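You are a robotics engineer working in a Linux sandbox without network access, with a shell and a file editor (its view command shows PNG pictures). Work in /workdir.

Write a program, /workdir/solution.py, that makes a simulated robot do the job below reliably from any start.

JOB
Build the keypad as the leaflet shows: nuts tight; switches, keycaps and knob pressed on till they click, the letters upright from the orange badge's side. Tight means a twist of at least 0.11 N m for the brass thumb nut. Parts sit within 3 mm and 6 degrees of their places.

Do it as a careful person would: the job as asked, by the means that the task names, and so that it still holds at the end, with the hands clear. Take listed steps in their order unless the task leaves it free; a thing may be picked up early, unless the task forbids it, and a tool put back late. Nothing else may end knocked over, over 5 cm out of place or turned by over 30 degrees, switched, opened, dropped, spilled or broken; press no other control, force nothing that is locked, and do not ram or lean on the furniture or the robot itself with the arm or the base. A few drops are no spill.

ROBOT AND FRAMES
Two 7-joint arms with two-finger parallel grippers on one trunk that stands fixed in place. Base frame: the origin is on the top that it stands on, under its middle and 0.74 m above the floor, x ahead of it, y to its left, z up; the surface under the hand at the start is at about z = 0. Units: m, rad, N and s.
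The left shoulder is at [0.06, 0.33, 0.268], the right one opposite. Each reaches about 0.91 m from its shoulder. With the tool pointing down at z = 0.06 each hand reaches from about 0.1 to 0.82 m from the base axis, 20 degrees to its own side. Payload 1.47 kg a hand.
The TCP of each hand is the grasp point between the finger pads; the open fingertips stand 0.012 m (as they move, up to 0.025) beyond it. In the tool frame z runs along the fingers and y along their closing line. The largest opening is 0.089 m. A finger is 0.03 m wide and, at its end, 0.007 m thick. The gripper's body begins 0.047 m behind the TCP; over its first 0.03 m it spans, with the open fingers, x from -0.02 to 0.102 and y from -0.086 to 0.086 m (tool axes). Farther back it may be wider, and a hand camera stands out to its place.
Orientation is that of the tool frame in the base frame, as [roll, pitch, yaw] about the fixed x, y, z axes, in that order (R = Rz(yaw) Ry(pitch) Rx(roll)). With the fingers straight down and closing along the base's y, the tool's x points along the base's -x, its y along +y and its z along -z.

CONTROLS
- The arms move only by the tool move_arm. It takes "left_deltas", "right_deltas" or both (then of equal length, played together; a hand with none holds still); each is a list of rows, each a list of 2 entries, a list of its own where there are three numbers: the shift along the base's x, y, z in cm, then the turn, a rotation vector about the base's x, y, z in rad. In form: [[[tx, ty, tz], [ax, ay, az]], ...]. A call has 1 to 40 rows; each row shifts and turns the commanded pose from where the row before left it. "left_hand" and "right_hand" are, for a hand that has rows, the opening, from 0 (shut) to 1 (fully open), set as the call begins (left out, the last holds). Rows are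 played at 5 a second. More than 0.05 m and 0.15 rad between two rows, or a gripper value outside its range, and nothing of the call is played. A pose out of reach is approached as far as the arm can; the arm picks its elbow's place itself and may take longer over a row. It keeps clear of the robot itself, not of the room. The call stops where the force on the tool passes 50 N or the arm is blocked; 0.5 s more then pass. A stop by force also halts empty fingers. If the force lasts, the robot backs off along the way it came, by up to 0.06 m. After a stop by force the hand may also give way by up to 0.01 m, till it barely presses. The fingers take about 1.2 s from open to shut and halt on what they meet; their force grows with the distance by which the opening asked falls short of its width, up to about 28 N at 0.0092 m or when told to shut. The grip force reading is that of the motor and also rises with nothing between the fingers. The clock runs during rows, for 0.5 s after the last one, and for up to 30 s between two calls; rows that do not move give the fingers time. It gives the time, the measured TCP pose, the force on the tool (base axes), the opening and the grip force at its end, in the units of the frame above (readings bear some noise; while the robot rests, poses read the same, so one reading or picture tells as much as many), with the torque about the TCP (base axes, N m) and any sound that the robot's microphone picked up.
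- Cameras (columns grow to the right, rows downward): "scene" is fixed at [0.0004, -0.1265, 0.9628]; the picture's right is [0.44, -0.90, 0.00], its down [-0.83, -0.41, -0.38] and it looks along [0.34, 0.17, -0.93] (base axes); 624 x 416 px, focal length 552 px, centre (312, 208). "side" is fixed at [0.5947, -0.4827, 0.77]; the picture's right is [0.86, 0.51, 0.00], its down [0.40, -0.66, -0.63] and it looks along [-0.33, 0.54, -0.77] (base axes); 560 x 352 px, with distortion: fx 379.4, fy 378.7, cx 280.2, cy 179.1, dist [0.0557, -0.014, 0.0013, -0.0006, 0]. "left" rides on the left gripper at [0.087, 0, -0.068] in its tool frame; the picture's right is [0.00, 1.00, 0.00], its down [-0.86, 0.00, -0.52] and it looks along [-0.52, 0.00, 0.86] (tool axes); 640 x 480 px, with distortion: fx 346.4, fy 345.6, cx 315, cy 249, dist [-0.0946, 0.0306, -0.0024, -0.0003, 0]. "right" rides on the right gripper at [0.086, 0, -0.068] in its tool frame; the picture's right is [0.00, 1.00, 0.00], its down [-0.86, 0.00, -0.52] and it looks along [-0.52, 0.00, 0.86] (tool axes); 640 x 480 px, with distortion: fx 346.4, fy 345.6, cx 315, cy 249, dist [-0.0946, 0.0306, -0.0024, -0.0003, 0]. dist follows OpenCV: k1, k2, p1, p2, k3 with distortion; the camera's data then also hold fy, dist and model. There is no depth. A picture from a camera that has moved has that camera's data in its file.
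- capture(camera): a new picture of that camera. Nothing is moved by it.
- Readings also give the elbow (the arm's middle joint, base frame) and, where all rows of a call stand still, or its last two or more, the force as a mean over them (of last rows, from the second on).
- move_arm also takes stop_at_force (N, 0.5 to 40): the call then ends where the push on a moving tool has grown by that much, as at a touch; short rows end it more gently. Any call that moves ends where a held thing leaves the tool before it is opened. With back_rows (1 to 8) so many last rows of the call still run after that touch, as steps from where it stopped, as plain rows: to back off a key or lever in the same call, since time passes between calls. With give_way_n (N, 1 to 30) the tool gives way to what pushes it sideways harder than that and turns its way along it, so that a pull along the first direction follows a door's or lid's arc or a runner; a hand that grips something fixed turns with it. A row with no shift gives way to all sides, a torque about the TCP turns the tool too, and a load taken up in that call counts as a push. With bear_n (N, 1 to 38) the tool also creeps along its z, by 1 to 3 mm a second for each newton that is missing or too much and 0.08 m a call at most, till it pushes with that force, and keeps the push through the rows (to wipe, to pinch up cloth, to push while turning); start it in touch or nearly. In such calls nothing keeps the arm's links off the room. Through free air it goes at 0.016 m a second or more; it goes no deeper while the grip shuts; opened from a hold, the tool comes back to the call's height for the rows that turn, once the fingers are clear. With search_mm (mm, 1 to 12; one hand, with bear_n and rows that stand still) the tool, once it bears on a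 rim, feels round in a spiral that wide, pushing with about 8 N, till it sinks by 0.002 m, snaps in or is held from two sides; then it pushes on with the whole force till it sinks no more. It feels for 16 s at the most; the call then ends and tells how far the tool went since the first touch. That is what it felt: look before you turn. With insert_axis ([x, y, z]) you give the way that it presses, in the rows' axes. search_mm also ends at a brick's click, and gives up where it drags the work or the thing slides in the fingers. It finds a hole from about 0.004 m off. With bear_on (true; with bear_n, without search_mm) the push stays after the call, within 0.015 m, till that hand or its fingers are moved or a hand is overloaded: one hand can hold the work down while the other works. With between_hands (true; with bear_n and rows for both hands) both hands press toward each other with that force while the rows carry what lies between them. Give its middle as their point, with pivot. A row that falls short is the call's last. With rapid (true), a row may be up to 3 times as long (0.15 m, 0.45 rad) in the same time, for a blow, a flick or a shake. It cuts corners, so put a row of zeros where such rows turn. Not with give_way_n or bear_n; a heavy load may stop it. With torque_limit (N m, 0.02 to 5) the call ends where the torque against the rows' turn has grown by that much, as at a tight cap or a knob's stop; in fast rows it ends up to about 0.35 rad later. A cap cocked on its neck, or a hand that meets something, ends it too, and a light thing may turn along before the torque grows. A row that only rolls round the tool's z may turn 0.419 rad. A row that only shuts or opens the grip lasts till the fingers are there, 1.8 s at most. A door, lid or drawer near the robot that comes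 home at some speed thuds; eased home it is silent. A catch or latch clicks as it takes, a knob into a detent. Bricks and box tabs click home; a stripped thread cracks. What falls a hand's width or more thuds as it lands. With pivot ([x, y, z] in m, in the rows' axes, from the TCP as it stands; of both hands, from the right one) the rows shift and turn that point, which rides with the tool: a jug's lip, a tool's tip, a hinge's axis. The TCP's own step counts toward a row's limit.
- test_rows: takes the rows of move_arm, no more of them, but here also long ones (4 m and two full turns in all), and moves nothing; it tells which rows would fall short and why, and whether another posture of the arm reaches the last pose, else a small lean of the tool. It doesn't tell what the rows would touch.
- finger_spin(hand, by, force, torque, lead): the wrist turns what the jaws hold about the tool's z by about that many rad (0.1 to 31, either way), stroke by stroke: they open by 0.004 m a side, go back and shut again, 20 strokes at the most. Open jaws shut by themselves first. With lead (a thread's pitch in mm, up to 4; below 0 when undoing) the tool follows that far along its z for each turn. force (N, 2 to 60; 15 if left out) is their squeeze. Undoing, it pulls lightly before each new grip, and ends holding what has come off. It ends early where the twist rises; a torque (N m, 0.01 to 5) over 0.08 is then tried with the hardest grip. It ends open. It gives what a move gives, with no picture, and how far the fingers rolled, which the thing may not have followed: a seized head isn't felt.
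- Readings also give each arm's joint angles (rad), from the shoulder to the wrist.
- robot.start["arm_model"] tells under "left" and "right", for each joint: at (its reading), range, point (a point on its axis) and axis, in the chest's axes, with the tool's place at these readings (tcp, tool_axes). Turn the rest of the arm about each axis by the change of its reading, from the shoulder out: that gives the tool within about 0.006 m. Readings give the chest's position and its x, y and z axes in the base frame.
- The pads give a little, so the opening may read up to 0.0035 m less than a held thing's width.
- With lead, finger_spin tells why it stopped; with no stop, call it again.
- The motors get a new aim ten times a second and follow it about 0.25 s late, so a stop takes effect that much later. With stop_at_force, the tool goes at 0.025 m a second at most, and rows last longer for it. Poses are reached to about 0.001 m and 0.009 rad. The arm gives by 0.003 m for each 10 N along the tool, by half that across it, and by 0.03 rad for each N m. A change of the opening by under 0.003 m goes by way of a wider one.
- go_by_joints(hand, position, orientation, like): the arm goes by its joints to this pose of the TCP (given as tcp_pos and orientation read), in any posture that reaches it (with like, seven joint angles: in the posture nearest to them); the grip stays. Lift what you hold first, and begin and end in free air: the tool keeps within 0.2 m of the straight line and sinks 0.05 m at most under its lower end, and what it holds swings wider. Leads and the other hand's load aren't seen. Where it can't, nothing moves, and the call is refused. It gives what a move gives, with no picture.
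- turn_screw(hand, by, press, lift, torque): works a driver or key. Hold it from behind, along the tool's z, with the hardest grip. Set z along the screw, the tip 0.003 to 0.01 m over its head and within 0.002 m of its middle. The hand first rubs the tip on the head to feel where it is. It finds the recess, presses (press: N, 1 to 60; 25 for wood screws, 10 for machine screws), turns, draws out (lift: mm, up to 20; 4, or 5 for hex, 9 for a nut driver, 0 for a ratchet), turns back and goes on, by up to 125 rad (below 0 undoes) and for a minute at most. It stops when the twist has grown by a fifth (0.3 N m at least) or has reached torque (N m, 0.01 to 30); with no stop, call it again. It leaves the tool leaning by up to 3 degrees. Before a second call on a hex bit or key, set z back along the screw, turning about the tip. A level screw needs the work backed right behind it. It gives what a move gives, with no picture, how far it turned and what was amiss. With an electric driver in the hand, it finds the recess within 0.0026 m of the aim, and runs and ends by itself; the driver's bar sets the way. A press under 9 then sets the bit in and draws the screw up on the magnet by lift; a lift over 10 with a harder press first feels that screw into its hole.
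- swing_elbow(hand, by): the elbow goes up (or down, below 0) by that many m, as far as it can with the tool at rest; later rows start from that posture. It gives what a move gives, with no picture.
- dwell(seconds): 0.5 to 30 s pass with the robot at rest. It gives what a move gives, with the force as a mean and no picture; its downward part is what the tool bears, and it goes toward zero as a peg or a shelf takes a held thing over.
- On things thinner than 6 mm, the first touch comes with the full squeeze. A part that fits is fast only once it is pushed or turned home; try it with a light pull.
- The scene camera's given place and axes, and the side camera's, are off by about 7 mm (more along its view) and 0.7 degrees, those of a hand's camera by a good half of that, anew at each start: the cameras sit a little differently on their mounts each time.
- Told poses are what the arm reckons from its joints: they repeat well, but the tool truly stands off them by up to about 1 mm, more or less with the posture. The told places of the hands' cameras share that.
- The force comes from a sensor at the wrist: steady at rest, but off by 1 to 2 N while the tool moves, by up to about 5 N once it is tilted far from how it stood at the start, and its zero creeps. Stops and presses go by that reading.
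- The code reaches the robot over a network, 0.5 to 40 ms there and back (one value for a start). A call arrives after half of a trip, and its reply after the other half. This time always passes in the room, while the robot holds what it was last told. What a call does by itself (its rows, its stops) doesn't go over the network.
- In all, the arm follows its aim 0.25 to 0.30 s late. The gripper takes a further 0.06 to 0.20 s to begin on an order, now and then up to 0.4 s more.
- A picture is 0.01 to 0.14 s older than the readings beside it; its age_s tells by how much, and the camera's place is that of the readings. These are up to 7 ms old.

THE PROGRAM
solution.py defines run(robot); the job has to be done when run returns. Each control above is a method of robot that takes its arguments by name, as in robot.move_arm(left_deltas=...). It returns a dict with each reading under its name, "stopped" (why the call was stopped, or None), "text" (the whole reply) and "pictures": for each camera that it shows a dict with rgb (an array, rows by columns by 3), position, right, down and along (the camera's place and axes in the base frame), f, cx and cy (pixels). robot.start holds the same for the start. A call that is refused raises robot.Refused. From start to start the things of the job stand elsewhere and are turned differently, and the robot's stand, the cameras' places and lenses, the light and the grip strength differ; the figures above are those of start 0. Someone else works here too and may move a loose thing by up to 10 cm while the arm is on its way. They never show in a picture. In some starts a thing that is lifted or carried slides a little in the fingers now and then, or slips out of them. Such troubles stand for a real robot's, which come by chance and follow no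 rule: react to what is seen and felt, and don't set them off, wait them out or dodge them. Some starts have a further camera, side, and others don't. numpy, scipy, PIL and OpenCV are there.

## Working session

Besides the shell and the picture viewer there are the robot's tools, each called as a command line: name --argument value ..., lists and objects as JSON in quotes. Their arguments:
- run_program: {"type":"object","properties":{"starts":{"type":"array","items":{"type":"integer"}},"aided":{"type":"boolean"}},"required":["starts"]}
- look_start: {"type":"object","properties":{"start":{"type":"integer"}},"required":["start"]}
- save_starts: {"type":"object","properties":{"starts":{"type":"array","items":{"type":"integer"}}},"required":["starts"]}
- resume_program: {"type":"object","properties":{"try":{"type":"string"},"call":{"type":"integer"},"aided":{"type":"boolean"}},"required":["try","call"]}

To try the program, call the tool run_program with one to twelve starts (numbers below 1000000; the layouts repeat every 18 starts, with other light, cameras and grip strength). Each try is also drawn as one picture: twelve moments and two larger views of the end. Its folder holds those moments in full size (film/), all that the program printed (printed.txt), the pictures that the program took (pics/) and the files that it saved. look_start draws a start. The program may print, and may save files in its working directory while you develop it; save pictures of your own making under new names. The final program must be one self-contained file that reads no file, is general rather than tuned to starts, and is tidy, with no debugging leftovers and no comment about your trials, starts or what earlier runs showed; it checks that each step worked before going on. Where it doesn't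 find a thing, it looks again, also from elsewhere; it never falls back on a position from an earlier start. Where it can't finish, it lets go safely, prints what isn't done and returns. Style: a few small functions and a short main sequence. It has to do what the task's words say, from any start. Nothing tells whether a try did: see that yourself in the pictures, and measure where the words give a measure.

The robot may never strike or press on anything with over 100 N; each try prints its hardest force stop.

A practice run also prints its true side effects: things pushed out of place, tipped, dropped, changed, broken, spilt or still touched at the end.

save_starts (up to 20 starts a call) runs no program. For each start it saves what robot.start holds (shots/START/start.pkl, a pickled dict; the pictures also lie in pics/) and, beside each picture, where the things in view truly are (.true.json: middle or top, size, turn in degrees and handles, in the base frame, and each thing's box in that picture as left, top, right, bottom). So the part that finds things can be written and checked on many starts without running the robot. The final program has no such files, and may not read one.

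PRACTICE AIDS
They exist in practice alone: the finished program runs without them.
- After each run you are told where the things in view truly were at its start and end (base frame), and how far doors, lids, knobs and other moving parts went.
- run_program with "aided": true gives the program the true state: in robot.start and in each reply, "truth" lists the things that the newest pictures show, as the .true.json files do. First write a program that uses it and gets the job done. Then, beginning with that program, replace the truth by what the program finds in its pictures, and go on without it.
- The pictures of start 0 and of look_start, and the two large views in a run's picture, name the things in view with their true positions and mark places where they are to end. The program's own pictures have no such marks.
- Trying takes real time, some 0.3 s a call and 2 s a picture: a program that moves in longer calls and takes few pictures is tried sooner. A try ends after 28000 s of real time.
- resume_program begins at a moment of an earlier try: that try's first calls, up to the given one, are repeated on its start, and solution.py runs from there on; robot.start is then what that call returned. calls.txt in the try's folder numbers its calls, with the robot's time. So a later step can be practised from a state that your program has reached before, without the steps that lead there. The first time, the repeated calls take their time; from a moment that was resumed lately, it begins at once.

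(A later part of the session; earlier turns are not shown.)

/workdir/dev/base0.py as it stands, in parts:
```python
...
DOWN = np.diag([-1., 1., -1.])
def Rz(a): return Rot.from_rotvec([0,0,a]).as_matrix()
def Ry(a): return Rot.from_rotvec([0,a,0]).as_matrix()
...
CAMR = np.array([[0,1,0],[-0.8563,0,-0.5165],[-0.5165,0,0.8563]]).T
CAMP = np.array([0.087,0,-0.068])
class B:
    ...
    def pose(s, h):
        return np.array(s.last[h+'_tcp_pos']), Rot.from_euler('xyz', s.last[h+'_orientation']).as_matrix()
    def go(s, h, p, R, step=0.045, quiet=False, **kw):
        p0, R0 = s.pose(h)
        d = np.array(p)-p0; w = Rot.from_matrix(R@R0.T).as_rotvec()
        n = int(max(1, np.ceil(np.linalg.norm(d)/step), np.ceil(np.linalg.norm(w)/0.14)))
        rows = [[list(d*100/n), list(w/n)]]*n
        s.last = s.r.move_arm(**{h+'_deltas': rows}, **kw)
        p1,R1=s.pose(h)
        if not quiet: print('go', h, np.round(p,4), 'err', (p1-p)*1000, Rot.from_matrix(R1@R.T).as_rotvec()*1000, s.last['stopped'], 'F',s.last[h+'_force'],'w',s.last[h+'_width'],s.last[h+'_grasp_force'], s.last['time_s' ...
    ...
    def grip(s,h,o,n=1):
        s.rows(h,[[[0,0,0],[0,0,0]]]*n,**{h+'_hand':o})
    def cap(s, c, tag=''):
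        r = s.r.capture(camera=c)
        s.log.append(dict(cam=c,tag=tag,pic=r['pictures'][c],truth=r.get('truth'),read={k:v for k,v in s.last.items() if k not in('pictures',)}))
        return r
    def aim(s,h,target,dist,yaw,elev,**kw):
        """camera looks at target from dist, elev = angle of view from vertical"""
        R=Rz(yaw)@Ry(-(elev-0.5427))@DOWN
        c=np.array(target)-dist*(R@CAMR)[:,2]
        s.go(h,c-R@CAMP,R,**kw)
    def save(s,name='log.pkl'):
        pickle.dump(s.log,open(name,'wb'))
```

run_program --starts '[0,16]' --aided true

```text
start 0: the program ran to its end; ended at 63 s after 65 calls; force stops 0; side effects: none; picture: runs/003_start0/film.png
truly, at the start (base frame, m): keypad base middle [0.315, 0.05, 0.022], turned -90.0 degrees; foam strip middle [0.413, 0.12, 0.019], turned -90.0 degrees; keypad circuit board middle [0.234, -0.191, 0.018], turned 1.0 degrees; switch plate middle [0.335, 0.288, 0.02], turned 0.0 degrees; brass thumb nut middle [0.419, -0.02, 0.014], turned -96.0 degrees; brass thumb nut middle [0.263, 0.384, 0.006], turned 135.0 degrees; key switch middle [0.234, 0.054, 0.016], turned 123.0 degrees; key switch middle [0.269, 0.065, 0.016], turned 92.0 degrees; key switch middle [0.261, -0.139, 0.016], turned -160.0 degrees; key switch middle [0.397, -0.17, 0.016], turned 176.0 degrees; key switch middle [0.348, -0.081, 0.016], turned -16.0 degrees; red keycap middle [0.128, 0.092, 0.006], turned 30.0 degrees; green keycap middle [0.49, -0.207, 0.006], turned 161.0 degrees; yellow keycap middle [0.168, 0.017, 0.006], turned -139.0 degrees; blue keycap middle [0.237, -0.011, 0.014], turned -90.0 degrees; white keycap middle [0.21, -0.142, 0.014], turned 117.0 degrees
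truly, at the end (base frame, m): keypad base middle [0.315, 0.05, 0.022], turned -90.0 degrees; foam strip middle [0.413, 0.12, 0.019], turned -90.0 degrees; keypad circuit board middle [0.234, -0.191, 0.018], turned 1.0 degrees; switch plate middle [0.335, 0.288, 0.02], turned 0.0 degrees; brass thumb nut middle [0.419, -0.02, 0.014], turned -96.0 degrees; brass thumb nut middle [0.263, 0.384, 0.006], turned 135.0 degrees; key switch middle [0.234, 0.054, 0.016], turned 123.0 degrees; key switch middle [0.269, 0.065, 0.016], turned 92.0 degrees; key switch middle [0.261, -0.139, 0.016], turned -160.0 degrees; key switch middle [0.397, -0.17, 0.016], turned 176.0 degrees; key switch middle [0.348, -0.081, 0.016], turned -16.0 degrees; red keycap middle [0.128, 0.092, 0.006], turned 30.0 degrees; green keycap middle [0.49, -0.207, 0.006], turned 161.0 degrees; yellow keycap middle [0.168, 0.017, 0.006], turned -139.0 degrees; blue keycap middle [0.237, -0.011, 0.014], turned -90.0 degrees; white keycap middle [0.21, -0.142, 0.014], turned 117.0 degrees
  1.2404] None F [-0.3, 0.3, -0.1] w 0.0889 0.1 28.3
go right [ 0.2799 -0.0906  0.1321] err [-0.1279  0.5537  1.0835] [ 0.6997 -0.5555  0.3852] None F [-0.3, -0.2, -0.3] w 0.0889 0.1 30.4
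go right [0.2368 0.     0.1558] err [-0.0098 -0.6    -0.6636] [ 0.4092  2.2997 -1.5901] None F [-0.1, -0.3, -0.4] w 0.0889 0.1 33.4
go right [0.28   0.0432 0.1558] err [ 0.4344 -0.1902  0.3364] [-3.6997 -0.5945 -0.5872] None F [-0.4, -0.2, 0.0] w 0.0889 0.0 36.4
go right [ 0.28   -0.0295  0.1103] err [-0.8235  0.3059  0.2118] [9.2986 1.4452 1.0963] None F [-0.2, -0.2, -0.4] w 0.0889 0.0 37.8
go right [0.2799 0.0906 0.1321] err [ 0.0721 -0.3537 -0.6165] [-7.6989 -0.5698  2.6167] None F [0.0, -0.2, 0.5] w 0.0889 0.1 40.7
go right [0.3207 0.0145 0.1558] err [ 0.8052 -0.5682 -0.1636] [ 5.1518 -3.8021 -4.6093] None F [-0.1, -0.3, -0.3] w 0.0889 0.1 43.3
go right [ 0.2522 -0.0099  0.1103] err [-0.4988  0.3841  0.1118] [-4.6603 -1.9764 -1.9892] None F [-1.3, 0.8, 0.5] w 0.0889 0.0 44.8
go right [0.2727 0.0426 0.1558] err [ 0.1409  0.2382 -0.2636] [-0.3247  3.5904  5.3817] None F [-0.3, 0.1, 0.2] w 0.0889 0.0 47.5
go right [0.2368 0.     0.1558] err [-0.3098 -0.6     0.1364] [ 8.5894 -3.7068 -1.514 ] None F [-0.4, -0.1, -0.1] w 0.0889 0.1 50.1
go right [ 0.35 -0.1   0.12] err [ 0.3 -0.9 -0.7] [-1.5933  2.9997  0.4097] None F [0.0, 0.0, 0.1] w 0.0889 0.1 51.6
   right [0.3504, -0.1001, 0.1195] [-3.14, -0.002, 3.142] None F [0.0, -0.1, -0.1] T [0.02, -0.01, 0.01] w 0.0889 0.1 52.4 []
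   right [0.3504, -0.1002, 0.1195] [-3.14, -0.002, 3.142] None F [-0.3, 0.1, -0.3] T [-0.01, -0.05, 0.01] w 0.0707 0.0 53.6 []
   right [0.3503, -0.1002, 0.1194] [-3.14, -0.002, 3.142] None F [-0.7, 0.1, -0.1] T [-0.01, -0.11, 0.01] w 0.0528 0.1 54.8 []
   right [0.3503, -0.1002, 0.1194] [-3.138, -0.002, 3.142] None F [-0.3, -0.1, 0.0] T [0.0, -0.04, 0.01] w 0.0359 0.0 56.0 []
   right [0.3503, -0.1002, 0.1193] [-3.138, -0.002, 3.142] None F [-0.3, 0.2, -0.1] T [-0.04, -0.05, 0.01] w 0.0268 0.0 57.2 []
   right [0.3503, -0.1002, 0.1193] [-3.138, -0.002, 3.142] None F [-0.3, 0.1, -0.3] T [-0.02, -0.04, 0.01] w 0.0179 0.1 58.4 []
   right [0.3503, -0.1002, 0.1192] [-3.138, -0.002, 3.142] None F [-0.2, 0.1, -0.2] T [-0.02, -0.02, 0.0] w 0.0081 0.1 59.6 []
   right [0.3503, -0.1002, 0.1192] [-3.138, -0.002, 3.142] None F [-0.4, 0.2, -0.2] T [-0.03, -0.06, 0.01] w 0.0 23.3 60.6 []
   right [0.3506, -0.1002, 0.1198] [-3.138, -0.002, 3.142] None F [-0.6, 0.1, -0.2] T [-0.03, -0.09, 0.01] w 0.0884 0.1 62.6 []

start 16: the program ran to its end; ended at 62 s after 65 calls; force stops 0; side effects: none; picture: runs/003_start16/film.png
truly, at the start (base frame, m): keypad base middle [0.315, -0.05, 0.022], turned -90.0 degrees; foam strip middle [0.413, 0.02, 0.019], turned -90.0 degrees; keypad circuit board middle [0.413, -0.2, 0.027], turned -90.0 degrees; switch plate middle [0.335, 0.188, 0.02], turned 0.0 degrees; brass thumb nut middle [0.115, -0.012, 0.006], turned 108.0 degrees; brass thumb nut middle [0.22, 0.283, 0.006], turned -96.0 degrees; key switch middle [0.258, -0.009, 0.016], turned 19.0 degrees; key switch middle [0.122, -0.155, 0.008], turned -94.0 degrees; key switch middle [0.352, -0.297, 0.016], turned 163.0 degrees; key switch middle [0.368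, -0.043, 0.016], turned 30.0 degrees; key switch middle [0.178, -0.326, 0.007], turned -48.0 degrees; red keycap middle [0.14, -0.236, 0.006], turned 66.0 degrees; green keycap middle [0.201, -0.183, 0.014], turned -54.0 degrees; yellow keycap middle [0.431, -0.366, 0.006], turned 72.0 degrees; blue keycap middle [0.187, -0.085, 0.006], turned 44.0 degrees; white keycap middle [0.241, -0.224, 0.014], turned -141.0 degrees
truly, at the end (base frame, m): keypad base middle [0.315, -0.05, 0.022], turned -90.0 degrees; foam strip middle [0.413, 0.02, 0.019], turned -90.0 degrees; keypad circuit board middle [0.413, -0.2, 0.027], turned -90.0 degrees; switch plate middle [0.335, 0.188, 0.02], turned 0.0 degrees; brass thumb nut middle [0.115, -0.012, 0.006], turned 108.0 degrees; brass thumb nut middle [0.22, 0.283, 0.006], turned -96.0 degrees; key switch middle [0.258, -0.009, 0.016], turned 19.0 degrees; key switch middle [0.122, -0.155, 0.008], turned -94.0 degrees; key switch middle [0.352, -0.297, 0.016], turned 163.0 degrees; key switch middle [0.368, -0.043, 0.016], turned 30.0 degrees; key switch middle [0.178, -0.326, 0.007], turned -48.0 degrees; red keycap middle [0.14, -0.236, 0.006], turned 66.0 degrees; green keycap middle [0.201, -0.183, 0.014], turned -54.0 degrees; yellow keycap middle [0.431, -0.366, 0.006], turned 72.0 degrees; blue keycap middle [0.187, -0.085, 0.006], turned 44.0 degrees; white keycap middle [0.241, -0.224, 0.014], turned -141.0 degrees
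059  4.8118] [47.7002  0.3483  0.4269] None F [0.1, 0.5, 0.2] w 0.0887 0.0 28.4
go right [ 0.2799 -0.0906  0.1321] err [-0.5279  0.4537  0.0835] [ 2.7017 -3.3627  1.3316] None F [-0.3, -0.1, -0.3] w 0.0887 0.0 30.5
go right [0.2368 0.     0.1558] err [ 1.4902 -0.3     0.0364] [-3.5974 -2.6935 -3.6237] None F [0.0, 0.2, -0.1] w 0.0887 0.0 33.6
go right [0.28   0.0432 0.1558] err [ 0.3344 -0.1902  0.2364] [ 0.2992  1.5928 -0.604 ] None F [-0.3, 0.1, -0.1] w 0.0887 0.0 36.5
go right [ 0.28   -0.0295  0.1103] err [-1.5235 -0.2941 -0.0882] [ 6.3103 -4.1279  1.4269] None F [-0.8, -0.6, -0.5] w 0.0887 0.1 37.9
go right [0.2799 0.0906 0.1321] err [0.3721 0.9463 0.7835] [-7.7156  5.2088  2.4311] None F [0.2, 0.7, 0.0] w 0.0887 0.0 40.8
go right [0.3207 0.0145 0.1558] err [-0.3948 -0.4682  0.1364] [ 4.8189 -2.8591 -4.6111] None F [-0.3, 0.3, -0.2] w 0.0887 0.0 43.4
go right [ 0.2522 -0.0099  0.1103] err [ 0.8012 -0.2159 -0.5882] [-3.2937 -0.4288 -1.1305] None F [-0.3, 0.7, 1.4] w 0.0887 0.1 44.9
go right [0.2727 0.0426 0.1558] err [-0.0591  0.3382  0.2364] [ 0.0279  1.6204 -3.604 ] None F [-0.2, -0.1, 0.0] w 0.0887 0.0 47.7
go right [0.2368 0.     0.1558] err [-1.0098 -0.7     0.2364] [6.5922 0.3052 1.6398] None F [-0.1, 0.2, -0.1] w 0.0887 0.1 50.4
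go right [ 0.35 -0.1   0.12] err [-0.1  0.1  0.1] [ 1.5937  4.9997 -0.4113] None F [0.0, -0.1, -0.1] w 0.0887 0.1 51.8
   right [0.3495, -0.0993, 0.1202] [-3.142, -0.002, -3.142] None F [0.0, 0.0, -0.1] T [0.0, 0.0, 0.01] w 0.0887 0.1 52.5 []
   right [0.3495, -0.0993, 0.1201] [-3.142, -0.002, -3.142] None F [-0.1, 0.1, 0.0] T [-0.01, -0.01, 0.01] w 0.0707 0.1 53.7 []
   right [0.3495, -0.0993, 0.1201] [-3.142, -0.002, 3.14] None F [-0.1, -0.2, -0.2] T [0.02, -0.02, 0.01] w 0.0527 0.0 54.9 []
   right [0.3495, -0.0994, 0.1201] [-3.14, -0.002, 3.14] None F [-0.3, -0.1, -0.1] T [0.01, -0.04, 0.01] w 0.036 0.1 56.0 []
   right [0.3495, -0.0994, 0.12] [-3.14, -0.002, 3.14] None F [-0.2, 0.0, -0.1] T [0.0, -0.03, 0.01] w 0.0269 0.0 57.2 []
   right [0.3495, -0.0994, 0.12] [-3.14, -0.002, 3.14] None F [-0.2, 0.0, -0.1] T [-0.01, -0.02, 0.01] w 0.018 0.0 58.4 []
   right [0.3495, -0.0994, 0.1199] [-3.14, -0.002, 3.14] None F [-0.1, 0.1, -0.2] T [-0.02, -0.01, 0.01] w 0.0082 0.1 59.4 []
   right [0.3503, -0.0995, 0.1199] [-3.142, -0.002, 3.14] None F [-0.2, 0.0, -0.1] T [0.0, -0.02, 0.01] w 0.0 22.3 60.4 []
   right [0.3503, -0.0995, 0.1198] [-3.14, -0.002, 3.14] None F [-0.3, 0.0, 0.0] T [0.0, -0.04, 0.01] w 0.0887 0.1 62.3 []
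```

```bash
cd /workdir; ls -la --time-style=full-iso runs/*/ | head -60
```

```text
runs/002_start0/:
total 1240
drwxr-xr-x 4 agent agent    4096 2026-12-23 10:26:37.859381209 +0000 .
drwxr-xr-x 5 agent agent    4096 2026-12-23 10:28:59.959388003 +0000 ..
-rw-r--r-- 1 agent agent     390 1970-01-01 00:00:00.000000000 +0000 calls.txt
drwxr-xr-x 2 agent agent    4096 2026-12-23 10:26:37.799381206 +0000 film
-rw-r--r-- 1 agent agent 1234197 1970-01-01 00:00:00.000000000 +0000 film.png
drwxr-xr-x 2 agent agent    4096 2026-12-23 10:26:29.696620690 +0000 pics
-rw-r--r-- 1 agent agent    4139 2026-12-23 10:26:29.723380820 +0000 printed.txt
-rw-r--r-- 1 agent agent    1779 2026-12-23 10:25:55.200023697 +0000 solution.py

runs/003_start0/:
total 18804
drwxr-xr-x 4 agent agent     4096 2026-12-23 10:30:35.379392564 +0000 .
drwxr-xr-x 5 agent agent     4096 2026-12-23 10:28:59.959388003 +0000 ..
-rw-r--r-- 1 agent agent     1197 1970-01-01 00:00:00.000000000 +0000 calls.txt
drwxr-xr-x 2 agent agent     4096 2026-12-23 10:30:35.351392563 +0000 film
-rw-r--r-- 1 agent agent  1569351 1970-01-01 00:00:00.000000000 +0000 film.png
-rw-r--r-- 1 agent agent 17643754 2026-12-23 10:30:26.595392144 +0000 log.pkl
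drwxr-xr-x 2 agent agent     4096 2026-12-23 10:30:25.077396775 +0000 pics
-rw-r--r-- 1 agent agent     8331 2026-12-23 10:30:26.588723547 +0000 printed.txt
-rw-r--r-- 1 agent agent     3385 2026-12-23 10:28:59.981600992 +0000 solution.py

runs/003_start16/:
total 18732
drwxr-xr-x 4 agent agent     4096 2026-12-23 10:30:29.515392284 +0000 .
drwxr-xr-x 5 agent agent     4096 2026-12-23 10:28:59.959388003 +0000 ..
-rw-r--r-- 1 agent agent     1197 1970-01-01 00:00:00.000000000 +0000 calls.txt
drwxr-xr-x 2 agent agent     4096 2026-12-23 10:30:29.503392283 +0000 film
-rw-r--r-- 1 agent agent  1497863 1970-01-01 00:00:00.000000000 +0000 film.png
-rw-r--r-- 1 agent agent 17643647 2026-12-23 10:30:20.915391873 +0000 log.pkl
drwxr-xr-x 2 agent agent     4096 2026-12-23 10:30:19.166277636 +0000 pics
-rw-r--r-- 1 agent agent     8420 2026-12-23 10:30:20.888269462 +0000 printed.txt
-rw-r--r-- 1 agent agent     3385 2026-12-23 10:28:56.958601288 +0000 solution.py
```

```bash
cd /workdir; head -30 runs/003_start0/printed.txt | cut -c1-900; df -h . | tail -1; python3 -c "
import cv2, numpy as np, pickle
L=pickle.load(open('runs/003_start0/log.pkl','rb'))
ims=[l['pic']['rgb'][:,:,::-1] for l in L]
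print(L[0]['truth'] if L[0]['truth'] is None else str(L[0]['truth'])[:600])
ims=[ims[i] for i in (11,13,15,18)]
cv2.imwrite('tmp/a.png',np.vstack([np.hstack(ims[:2]),np.hstack(ims[2:])]))
"
```

```text
/workdir/runs/003_start0
go left [0.3  0.45 0.35] err [-0.6 -0.1 -0.5] [-3.5932 -1.9989 -0.5962] None F [-0.3, -0.5, 0.6] w 0.0889 0.1 2.4
go right [ 0.3  -0.05  0.2 ] err [-0.1  0.  -0.4] [-3.5927  0.0011 -0.5927] None F [0.0, -0.2, 0.5] w 0.0889 0.1 3.9
   right [0.3002, -0.0502, 0.1999] [-3.141, 0.0, 3.141] None F [-0.5, 0.1, -0.1] T [0.0, -0.07, 0.0] w 0.0889 0.0 4.7 []
   right [0.3002, -0.0502, 0.2] [-3.141, 0.0, 3.141] None F [-0.4, 0.0, -0.1] T [0.0, -0.05, 0.0] w 0.0889 0.0 5.5 []
   right [0.3002, -0.0502, 0.1999] [-3.141, 0.0, 3.141] None F [-0.2, 0.1, 0.4] T [-0.01, -0.03, 0.0] w 0.0889 0.0 7.0 []
   right [0.3002, -0.0502, 0.1999] [-3.141, 0.0, 3.141] None F [-0.1, 0.2, 0.0] T [-0.03, -0.01, 0.0] w 0.0889 0.0 7.7 []
   right [0.3002, -0.0502, 0.1999] [-3.141, 0.0, 3.141] None F [-0.1, -0.1, 0.3] T [0.01, -0.02, 0.0] w 0.0889 0.0 8.5 []
   right [0.3011, -0.0496, 0.2] [-3.141, 0.0, 3.141] None F [-0.2, -0.1, 0.1] T [0.02, -0.04, 0.0] w 0.0889 0.0 9.3 []
   right [0.301, -0.0496, 0.2] [-3.141, 0.0, 3.141] None F [-0.4, -0.1, 0.1] T [0.02, -0.06, 0.0] w 0.0889 0.0 10.0 []
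   right [0.3, -0.0503, 0.2] [-3.141, 0.0, 3.141] None F [-0.2, -0.1, -0.3] T [0.02, -0.03, 0.0] w 0.0889 0.1 10.8 []
   right [0.3001, -0.0503, 0.2] [-3.141, 0.0, 3.141] None F [0.1, -0.1, -0.5] T [0.02, 0.02, 0.0] w 0.0889 0.0 11.6 []
   right [0.2998, -0.0494, 0.2] [-3.141, 0.0, 3.141] None F [0.2, -0.1, 0.0] T [0.02, 0.04, 0.0] w 0.0889 0.1 12.3 []
   right [0.3003, -0.0478, 0.2001] [-3.141, 0.0, 3.141] None F [-0.3, 0.0, 0.0] T [-0.01, -0.05, 0.0] w 0.0889 0.1 13.1 []
   right [0.2997, -0.0493, 0.1995] [-3.141, 0.0, 3.141] None F [-0.5, 0.0, -0.1] T [-0.01, -0.07, 0.01] w 0.0889 0.0 13.8 []
   right [0.3, -0.0502, 0.1996] [-3.141, 0.0, 3.141] None F [-0.4, 0.0, -0.3] T [-0.01, -0.05, 0.01] w 0.0889 0.1 14.6 []
   right [0.3, -0.0502, 0.2008] [-3.141, 0.0, 3.141] None F [-0.2, -0.4, -0.2] T [0.06, -0.02, 0.0] w 0.0889 0.1 15.4 []
   right [0.3, -0.0503, 0.1995] [-3.141, 0.0, 3.141] None F [-0.3, -0.2, 0.0] T [0.03, -0.03, 0.0] w 0.0889 0.2 16.1 []
   right [0.3, -0.0503, 0.1996] [-3.141, 0.0, 3.141] None F [-0.4, 0.1, 0.0] T [-0.01, -0.05, 0.0] w 0.0889 0.1 16.9 []
   right [0.3, -0.0503, 0.1996] [-3.142, 0.0, -3.133] None F [-0.4, 0.4, 0.1] T [-0.07, -0.05, 0.0] w 0.0889 0.1 17.7 []
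   right [0.2999, -0.0503, 0.1995] [-3.141, 0.0, -3.142] None F [-0.2, 0.1, 0.0] T [-0.02, -0.02, 0.01] w 0.0889 0.1 18.4 []
   right [0.2999, -0.0503, 0.1995] [-3.141, 0.0, -3.142] None F [-0.1, 0.0, 0.1] T [0.0, 0.0, 0.01] w 0.0889 0.0 19.2 []
{'stopped': None, 'text': "right hand would fall short: row 1 (row 1: the arm would meet the robot's body; short by 0.078 m and 0.0 rad; no clear posture reaches the last pose from here)", 'right hand would fall short': "row 1 (row 1: the arm would meet the robot's body; short by 0.078 m and 0.0 rad; no clear posture reaches the last pose from here)", 'truth': [{'name': 'keypad base', 'centre': [0.315, 0.05, 0.022], 'size': [0.2, 0.052, 0.027], 'yaw': -90.0, 'tilt': 0, 'foot_top_z': [0.008, 0.035]}, {'name': 'foam strip', 'centre': [0.413, 0.12, 0.019], 'size': [0.196, 0.042, 0.003], 'yaw': -90.0, 'tilt': 0, 'foot_top_z': [0.017, 0.02]}, {'name': 'keypad circuit board', 'centre': [0.234, -0.191, 0.018], 'size': [0.196, 0.042, 0.02], 'yaw': 1.0, 'tilt': 0, 'foot_top_z': [0.008, 0.028]}, {'name': 'switch plate', 'centre': [0.335, 0.288, 0.02], 'size': [0.196, 0.042, 0.005], 'yaw': 0.0, 'ti
go right [0.2368 0.     0.1558] err [-0.1098  0.3     0.3364] [-0.4072  0.3001 -0.5956] None F [-0.4, -0.3, -0.3] w 0.0889 0.0 20.4
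go right [0.3095 0.     0.1103] err [0.8941 0.2    0.3118] [7.7397 5.3216 1.8911] None F [-0.4, -0.5, 0.0] w 0.0889 0.0 21.8
go right [0.1894 0.     0.1321] err [-0.7463 -1.1    -0.3165] [ 1.4568 -7.7063 -8.0298] None F [-0.2, 0.2, -0.2] w 0.0889 0.1 23.6
go right [ 0.28   -0.0432  0.1558] err [0.1344 1.3902 0.1364] [ 3.7024 -1.587   4.5781] None F [-0.1, 0.0, 0.0] w 0.0889 0.1 26.8
go right [0.28   0.0295 0.1103] err [-0.0235 -8.3059  5.1118] [47.6993 -1.479   1.2404] None F [-0.3, 0.3, -0.1] w 0.0889 0.1 28.3
go right [ 0.2799 -0.0906  0.1321] err [-0.1279  0.5537  1.0835] [ 0.6997 -0.5555  0.3852] None F [-0.3, -0.2, -0.3] w 0.0889 0.1 30.4
go right [0.2368 0.     0.1558] err [-0.0098 -0.6    -0.6636] [ 0.4092  2.2997 -1.5901] None F [-0.1, -0.3, -0.4] w 0.0889 0.1 33.4
/dev/vda        252G  1.5G   80G   2% /
[{'name': 'keypad base', 'centre': [0.315, 0.05, 0.022], 'size': [0.2, 0.052, 0.027], 'yaw': -90.0, 'tilt': 0, 'foot_top_z': [0.008, 0.035]}, {'name': 'foam strip', 'centre': [0.413, 0.12, 0.019], 'size': [0.196, 0.042, 0.003], 'yaw': -90.0, 'tilt': 0, 'foot_top_z': [0.017, 0.02]}, {'name': 'keypad circuit board', 'centre': [0.234, -0.191, 0.018], 'size': [0.196, 0.042, 0.02], 'yaw': 1.0, 'tilt': 0, 'foot_top_z': [0.008, 0.028]}, {'name': 'switch plate', 'centre': [0.335, 0.288, 0.02], 'size': [0.196, 0.042, 0.005], 'yaw': 0.0, 'tilt': 0, 'foot_top_z': [0.017, 0.022]}, {'name': 'brass thumb nu
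```

View /workdir/tmp/a.png

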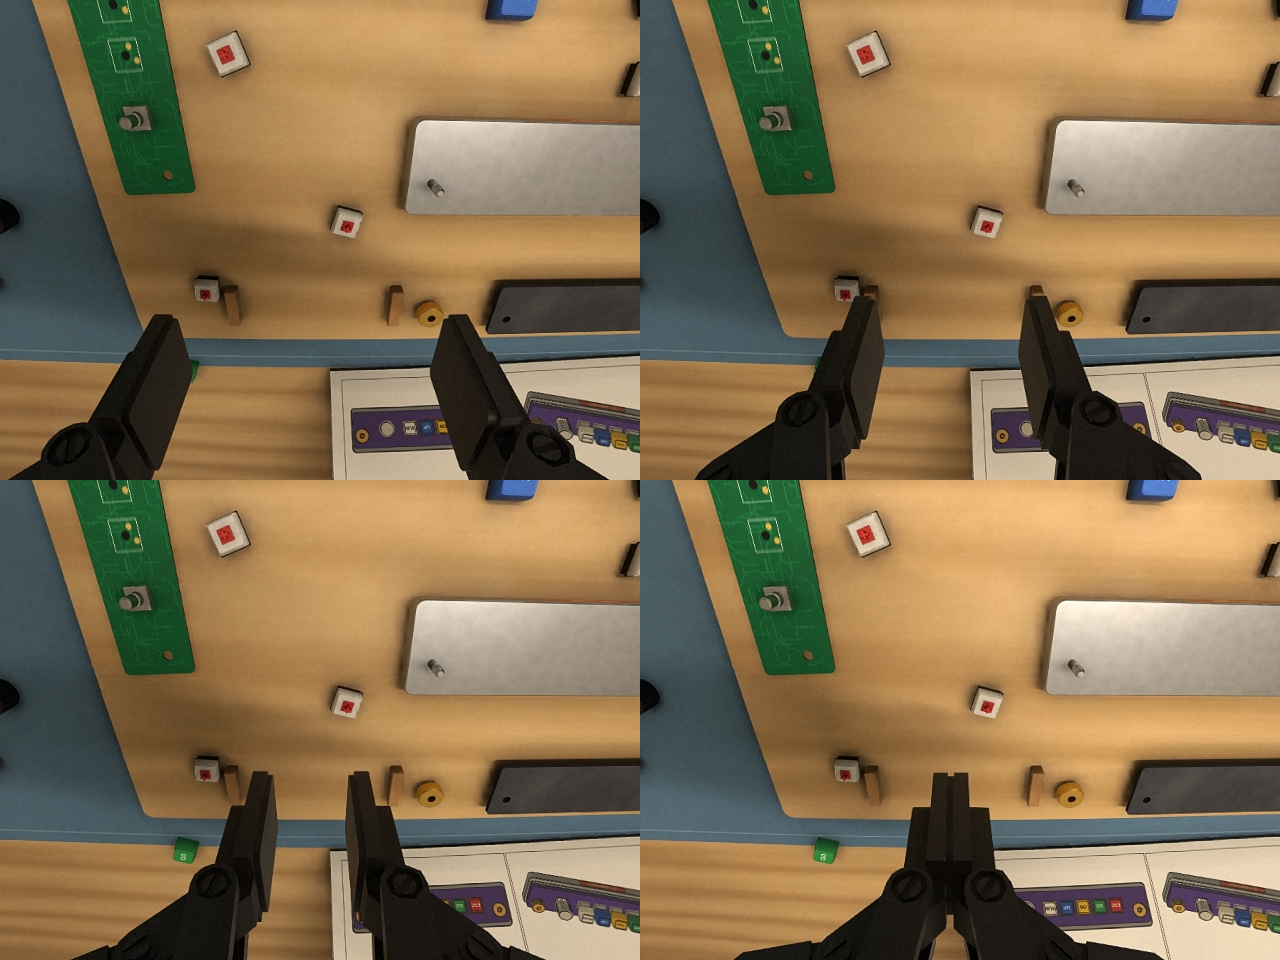

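```bash
cd /workdir; cat > dev/ba.py <<'E'
import cv2, numpy as np, pickle, sys
from scipy.spatial.transform import Rotation as Rot
from scipy.optimize import least_squares
np.set_printoptions(precision=3, suppress=True, linewidth=200)
def Kof(p): return np.array([[p['f'],0,p['cx']],[0,p['fy'],p['cy']],[0,0,1]])
def campose(p):
    R=np.array([p['right'],p['down'],p['along']]).T
    return Rot.from_matrix(R).as_matrix(), np.array(p['position'])
def undist(p,uv): return cv2.undistortPointsIter(np.asarray(uv,float).reshape(-1,1,2),Kof(p),np.array(p['dist']),None,None,(3,30,1e-9)).reshape(-1,2)
def proj(p,R,t,X):
    q=(X-t)@R; x=q[:,0]/q[:,2]; y=q[:,1]/q[:,2]; k1,k2,p1,p2,_=p['dist']; r2=x*x+y*y; g=1+k1*r2+k2*r2*r2
    return np.stack([p['f']*(x*g+2*p1*x*y+p2*(r2+2*x*x))+p['cx'],p['fy']*(y*g+p1*(r2+2*y*y)+2*p2*x*y)+p['cy']],1)
def ortho(p,R,t,z,x0,x1,y0,y1,res):
    xs=np.arange(x0,x1,res); ys=np.arange(y0,y1,res)
    X,Y=np.meshgrid(xs,ys); P=np.stack([X.ravel(),Y.ravel(),np.full(X.size,z)],1)
    uv=proj(p,R,t,P); q=(P-t)@R
    uv[(q[:,2]<0.01)|(np.hypot(q[:,0],q[:,1])>1.6*q[:,2])]=-100
    uv=uv.reshape(len(ys),len(xs),2).astype(np.float32)
    return cv2.remap(p['rgb'],uv[...,0],uv[...,1],cv2.INTER_CUBIC),uv
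if __name__=='__main__':
    L=[l for l in pickle.load(open(sys.argv[1],'rb')) if l['tag']=='cal']
    ims=[]
    for l in L:
        R,t=campose(l['pic']); ims.append(ortho(l['pic'],R,t,0.008,0.1,0.5,-0.25,0.25,0.001)[0])
    ims.append(ims[0]*0)
    cv2.imwrite('tmp/a.png',np.vstack([np.hstack(ims[i*4:i*4+4]) for i in range(3)])[:,:,::-1])
E
python3 dev/ba.py runs/003_start16/log.pkl
```

```text
(no output)
```

View /workdir/tmp/a.png

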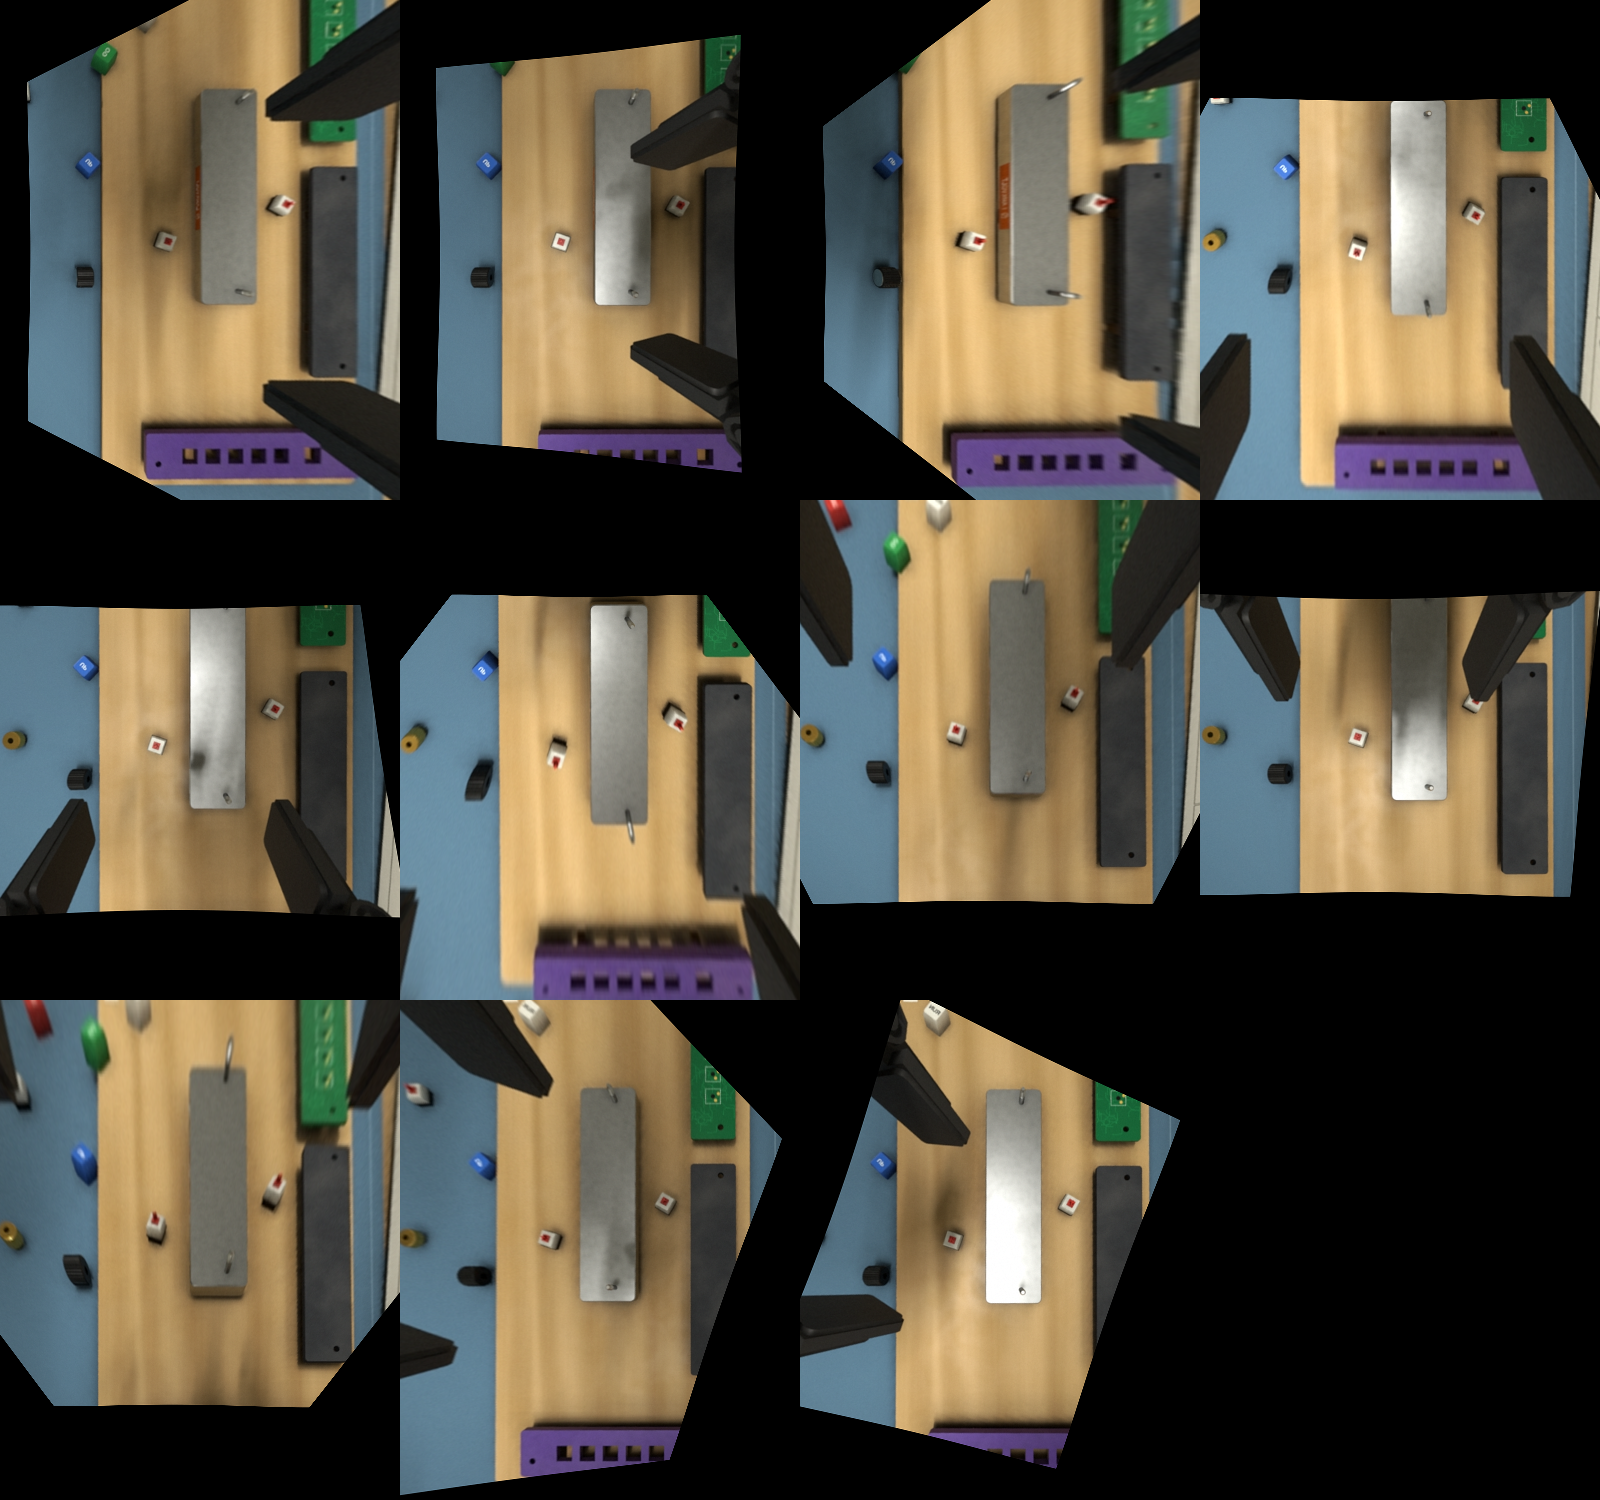

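```bash
cd /workdir; cat > dev/e2.py <<'E'
import sys
def run(robot):
    sys.stdout=open('out.txt','w')
    b = B(robot)
    T=robot.start['truth']
    def find(n,near): 
        return np.array(min([t for t in T if n in t['name']],key=lambda t:np.hypot(t['centre'][0]-near[0],t['centre'][1]-near[1]))['centre'])
    s0 = abs(find('base',(0,0))[1]-0.05)<0.01
    h='right'
    b.go('left', [0.3,0.45,0.35], DOWN)
    def tour(c,tag,views):
        for yaw,elev,dist in views:
            p,R=b.pose(h); 
            b.go(h,[p[0],p[1],max(p[2],0.1)],R,quiet=True)
            Rr=Rz(yaw)@Ry(-(elev-0.5427))@DOWN
            cc=np.array(c)-dist*(Rr@CAMR)[:,2]-Rr@CAMP
            b.go(h,[cc[0],cc[1],max(cc[2],0.1)],Rr,quiet=True)
            b.aim(h,c,dist,yaw,elev); b.cap(h,tag); b.log[-1]['c']=c
    V=[(0,1.1,0.11),(0.8,0.55,0.125),(1.57,1.1,0.11),(1.57,0.1,0.14),(-1.2,0.9,0.115)]
    if s0:
        tour(find('switch',(0.348,-0.08)),'switch',V)
        tour(find('nut',(0.419,-0.02)),'nut',V[:2]+V[4:])
        tour(find('blue',(0,0)),'cap',V[:4])
        tour([0.295,-0.19,0.015],'enc',V)
        tour([0.234,-0.19,0.01],'pcb',[(1.57,0.5,0.17),(1.57,1.1,0.17),(0,0.2,0.2)])
        tour([0.345,-0.31,0.01],'knob',[(1.57,1.1,0.12),(1.57,0.55,0.135),(0.8,0.1,0.15)])
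        tour([0.32,-0.04,0.025],'stud',V[:3])
        # the other gripper
        b.go(h,[0.3,-0.15,0.25],DOWN)
        b.go('left',[0.33,0.12,0.12],DOWN)
        for o in (1,0.2):
            b.grip('left',o)
            for yaw,elev,dist in ((1.57,1.2,0.2),(0.9,1.2,0.24)):
                b.aim(h,[0.33,0.12,0.13],dist+0.04,yaw,elev); b.cap(h,'other')
            b.go('left',[0.33,0.12,0.12],Rz(-1.57)@DOWN)
            b.aim(h,[0.33,0.12,0.13],0.26,1.57,1.3); b.cap(h,'other')
            b.go('left',[0.33,0.12,0.12],DOWN)
    else:
        tour(find('white',(0,0)),'updown',[(0.8,0.55,0.125),(1.57,0.1,0.14),(1.57,0.9,0.115)])
        tour(find('circuit',(0,0)),'pcb25',[(0,0.9,0.2),(1.57,0.9,0.2)])
        tour([0.285,0.2,0.02],'plate',[(0.5,0.9,0.2),(1.57,0.5,0.2),(1.57,1.1,0.15)])
    b.save()
    sys.stdout.flush()
E
cat dev/base0.py dev/e2.py > solution.py
```

```text
(no output)
```

run_program --starts '[0,17]' --aided true

```text
start 0: the program ran to its end; ended at 161 s after 125 calls; force stops 0; side effects: pressed on wallx- with the arm or base; picture: runs/004_start0/film.png
truly, at the start (base frame, m): keypad base middle [0.315, 0.05, 0.022], turned -90.0 degrees; foam strip middle [0.413, 0.12, 0.019], turned -90.0 degrees; keypad circuit board middle [0.234, -0.191, 0.018], turned 1.0 degrees; switch plate middle [0.335, 0.288, 0.02], turned 0.0 degrees; brass thumb nut middle [0.419, -0.02, 0.014], turned -96.0 degrees; brass thumb nut middle [0.263, 0.384, 0.006], turned 135.0 degrees; key switch middle [0.234, 0.054, 0.016], turned 123.0 degrees; key switch middle [0.269, 0.065, 0.016], turned 92.0 degrees; key switch middle [0.261, -0.139, 0.016], turned -160.0 degrees; key switch middle [0.397, -0.17, 0.016], turned 176.0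 degrees; key switch middle [0.348, -0.081, 0.016], turned -16.0 degrees; red keycap middle [0.128, 0.092, 0.006], turned 30.0 degrees; green keycap middle [0.49, -0.207, 0.006], turned 161.0 degrees; yellow keycap middle [0.168, 0.017, 0.006], turned -139.0 degrees; blue keycap middle [0.237, -0.011, 0.014], turned -90.0 degrees; white keycap middle [0.21, -0.142, 0.014], turned 117.0 degrees
truly, at the end (base frame, m): keypad base middle [0.315, 0.05, 0.022], turned -90.0 degrees; foam strip middle [0.413, 0.12, 0.019], turned -90.0 degrees; keypad circuit board middle [0.234, -0.191, 0.018], turned 1.0 degrees; switch plate middle [0.335, 0.288, 0.02], turned 0.0 degrees; brass thumb nut middle [0.419, -0.02, 0.014], turned -96.0 degrees; brass thumb nut middle [0.263, 0.384, 0.006], turned 135.0 degrees; key switch middle [0.234, 0.054, 0.016], turned 123.0 degrees; key switch middle [0.269, 0.065, 0.016], turned 92.0 degrees; key switch middle [0.261, -0.139, 0.016], turned -160.0 degrees; key switch middle [0.397, -0.17, 0.016], turned 176.0 degrees; key switch middle [0.348, -0.081, 0.016], turned -16.0 degrees; red keycap middle [0.128, 0.092, 0.006], turned 30.0 degrees; green keycap middle [0.49, -0.207, 0.006], turned 161.0 degrees; yellow keycap middle [0.168, 0.017, 0.006], turned -139.0 degrees; blue keycap middle [0.237, -0.011, 0.014], turned -90.0 degrees; white keycap middle [0.21, -0.142, 0.014], turned 117.0 degrees

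start 17: the program ran to its end; ended at 30 s after 33 calls; force stops 0; side effects: none; picture: runs/004_start17/film.png
truly, at the start (base frame, m): keypad base middle [0.265, 0.0, 0.022], turned -90.0 degrees; foam strip middle [0.363, 0.07, 0.019], turned -90.0 degrees; keypad circuit board middle [0.344, -0.134, 0.026], turned -90.0 degrees; switch plate middle [0.285, 0.238, 0.02], turned 0.0 degrees; brass thumb nut middle [0.156, 0.357, 0.006], turned 138.0 degrees; brass thumb nut middle [0.122, -0.007, 0.006], turned 6.0 degrees; key switch middle [0.21, 0.157, 0.016], turned -94.0 degrees; key switch middle [0.212, -0.056, 0.016], turned -173.0 degrees; key switch middle [0.169, -0.26, 0.016], turned -18.0 degrees; key switch middle [0.102, -0.095, 0.008], turned 60.0 degrees; key switch middle [0.446, -0.236, 0.008], turned 67.0 degrees; red keycap middle [0.356, -0.356, 0.006], turned 57.0 degrees; green keycap middle [0.207, 0.042, 0.014], turned 49.0 degrees; yellow keycap middle [0.06, -0.117, 0.006], turned -41.0 degrees; blue keycap middle [0.144, 0.123, 0.012], turned -122.0 degrees; white keycap middle [0.391, -0.311, 0.006], turned -71.0 degrees
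truly, at the end (base frame, m): keypad base middle [0.265, 0.0, 0.022], turned -90.0 degrees; foam strip middle [0.363, 0.07, 0.019], turned -90.0 degrees; keypad circuit board middle [0.344, -0.134, 0.026], turned -90.0 degrees; switch plate middle [0.285, 0.238, 0.02], turned 0.0 degrees; brass thumb nut middle [0.156, 0.357, 0.006], turned 138.0 degrees; brass thumb nut middle [0.122, -0.007, 0.006], turned 6.0 degrees; key switch middle [0.21, 0.157, 0.016], turned -94.0 degrees; key switch middle [0.212, -0.056, 0.016], turned -173.0 degrees; key switch middle [0.169, -0.26, 0.016], turned -18.0 degrees; key switch middle [0.102, -0.095, 0.008], turned 60.0 degrees; key switch middle [0.446, -0.236, 0.008], turned 67.0 degrees; red keycap middle [0.356, -0.356, 0.006], turned 57.0 degrees; green keycap middle [0.207, 0.042, 0.014], turned 49.0 degrees; yellow keycap middle [0.06, -0.117, 0.006], turned -41.0 degrees; blue keycap middle [0.144, 0.123, 0.012], turned -122.0 degrees; white keycap middle [0.391, -0.311, 0.006], turned -71.0 degrees
```

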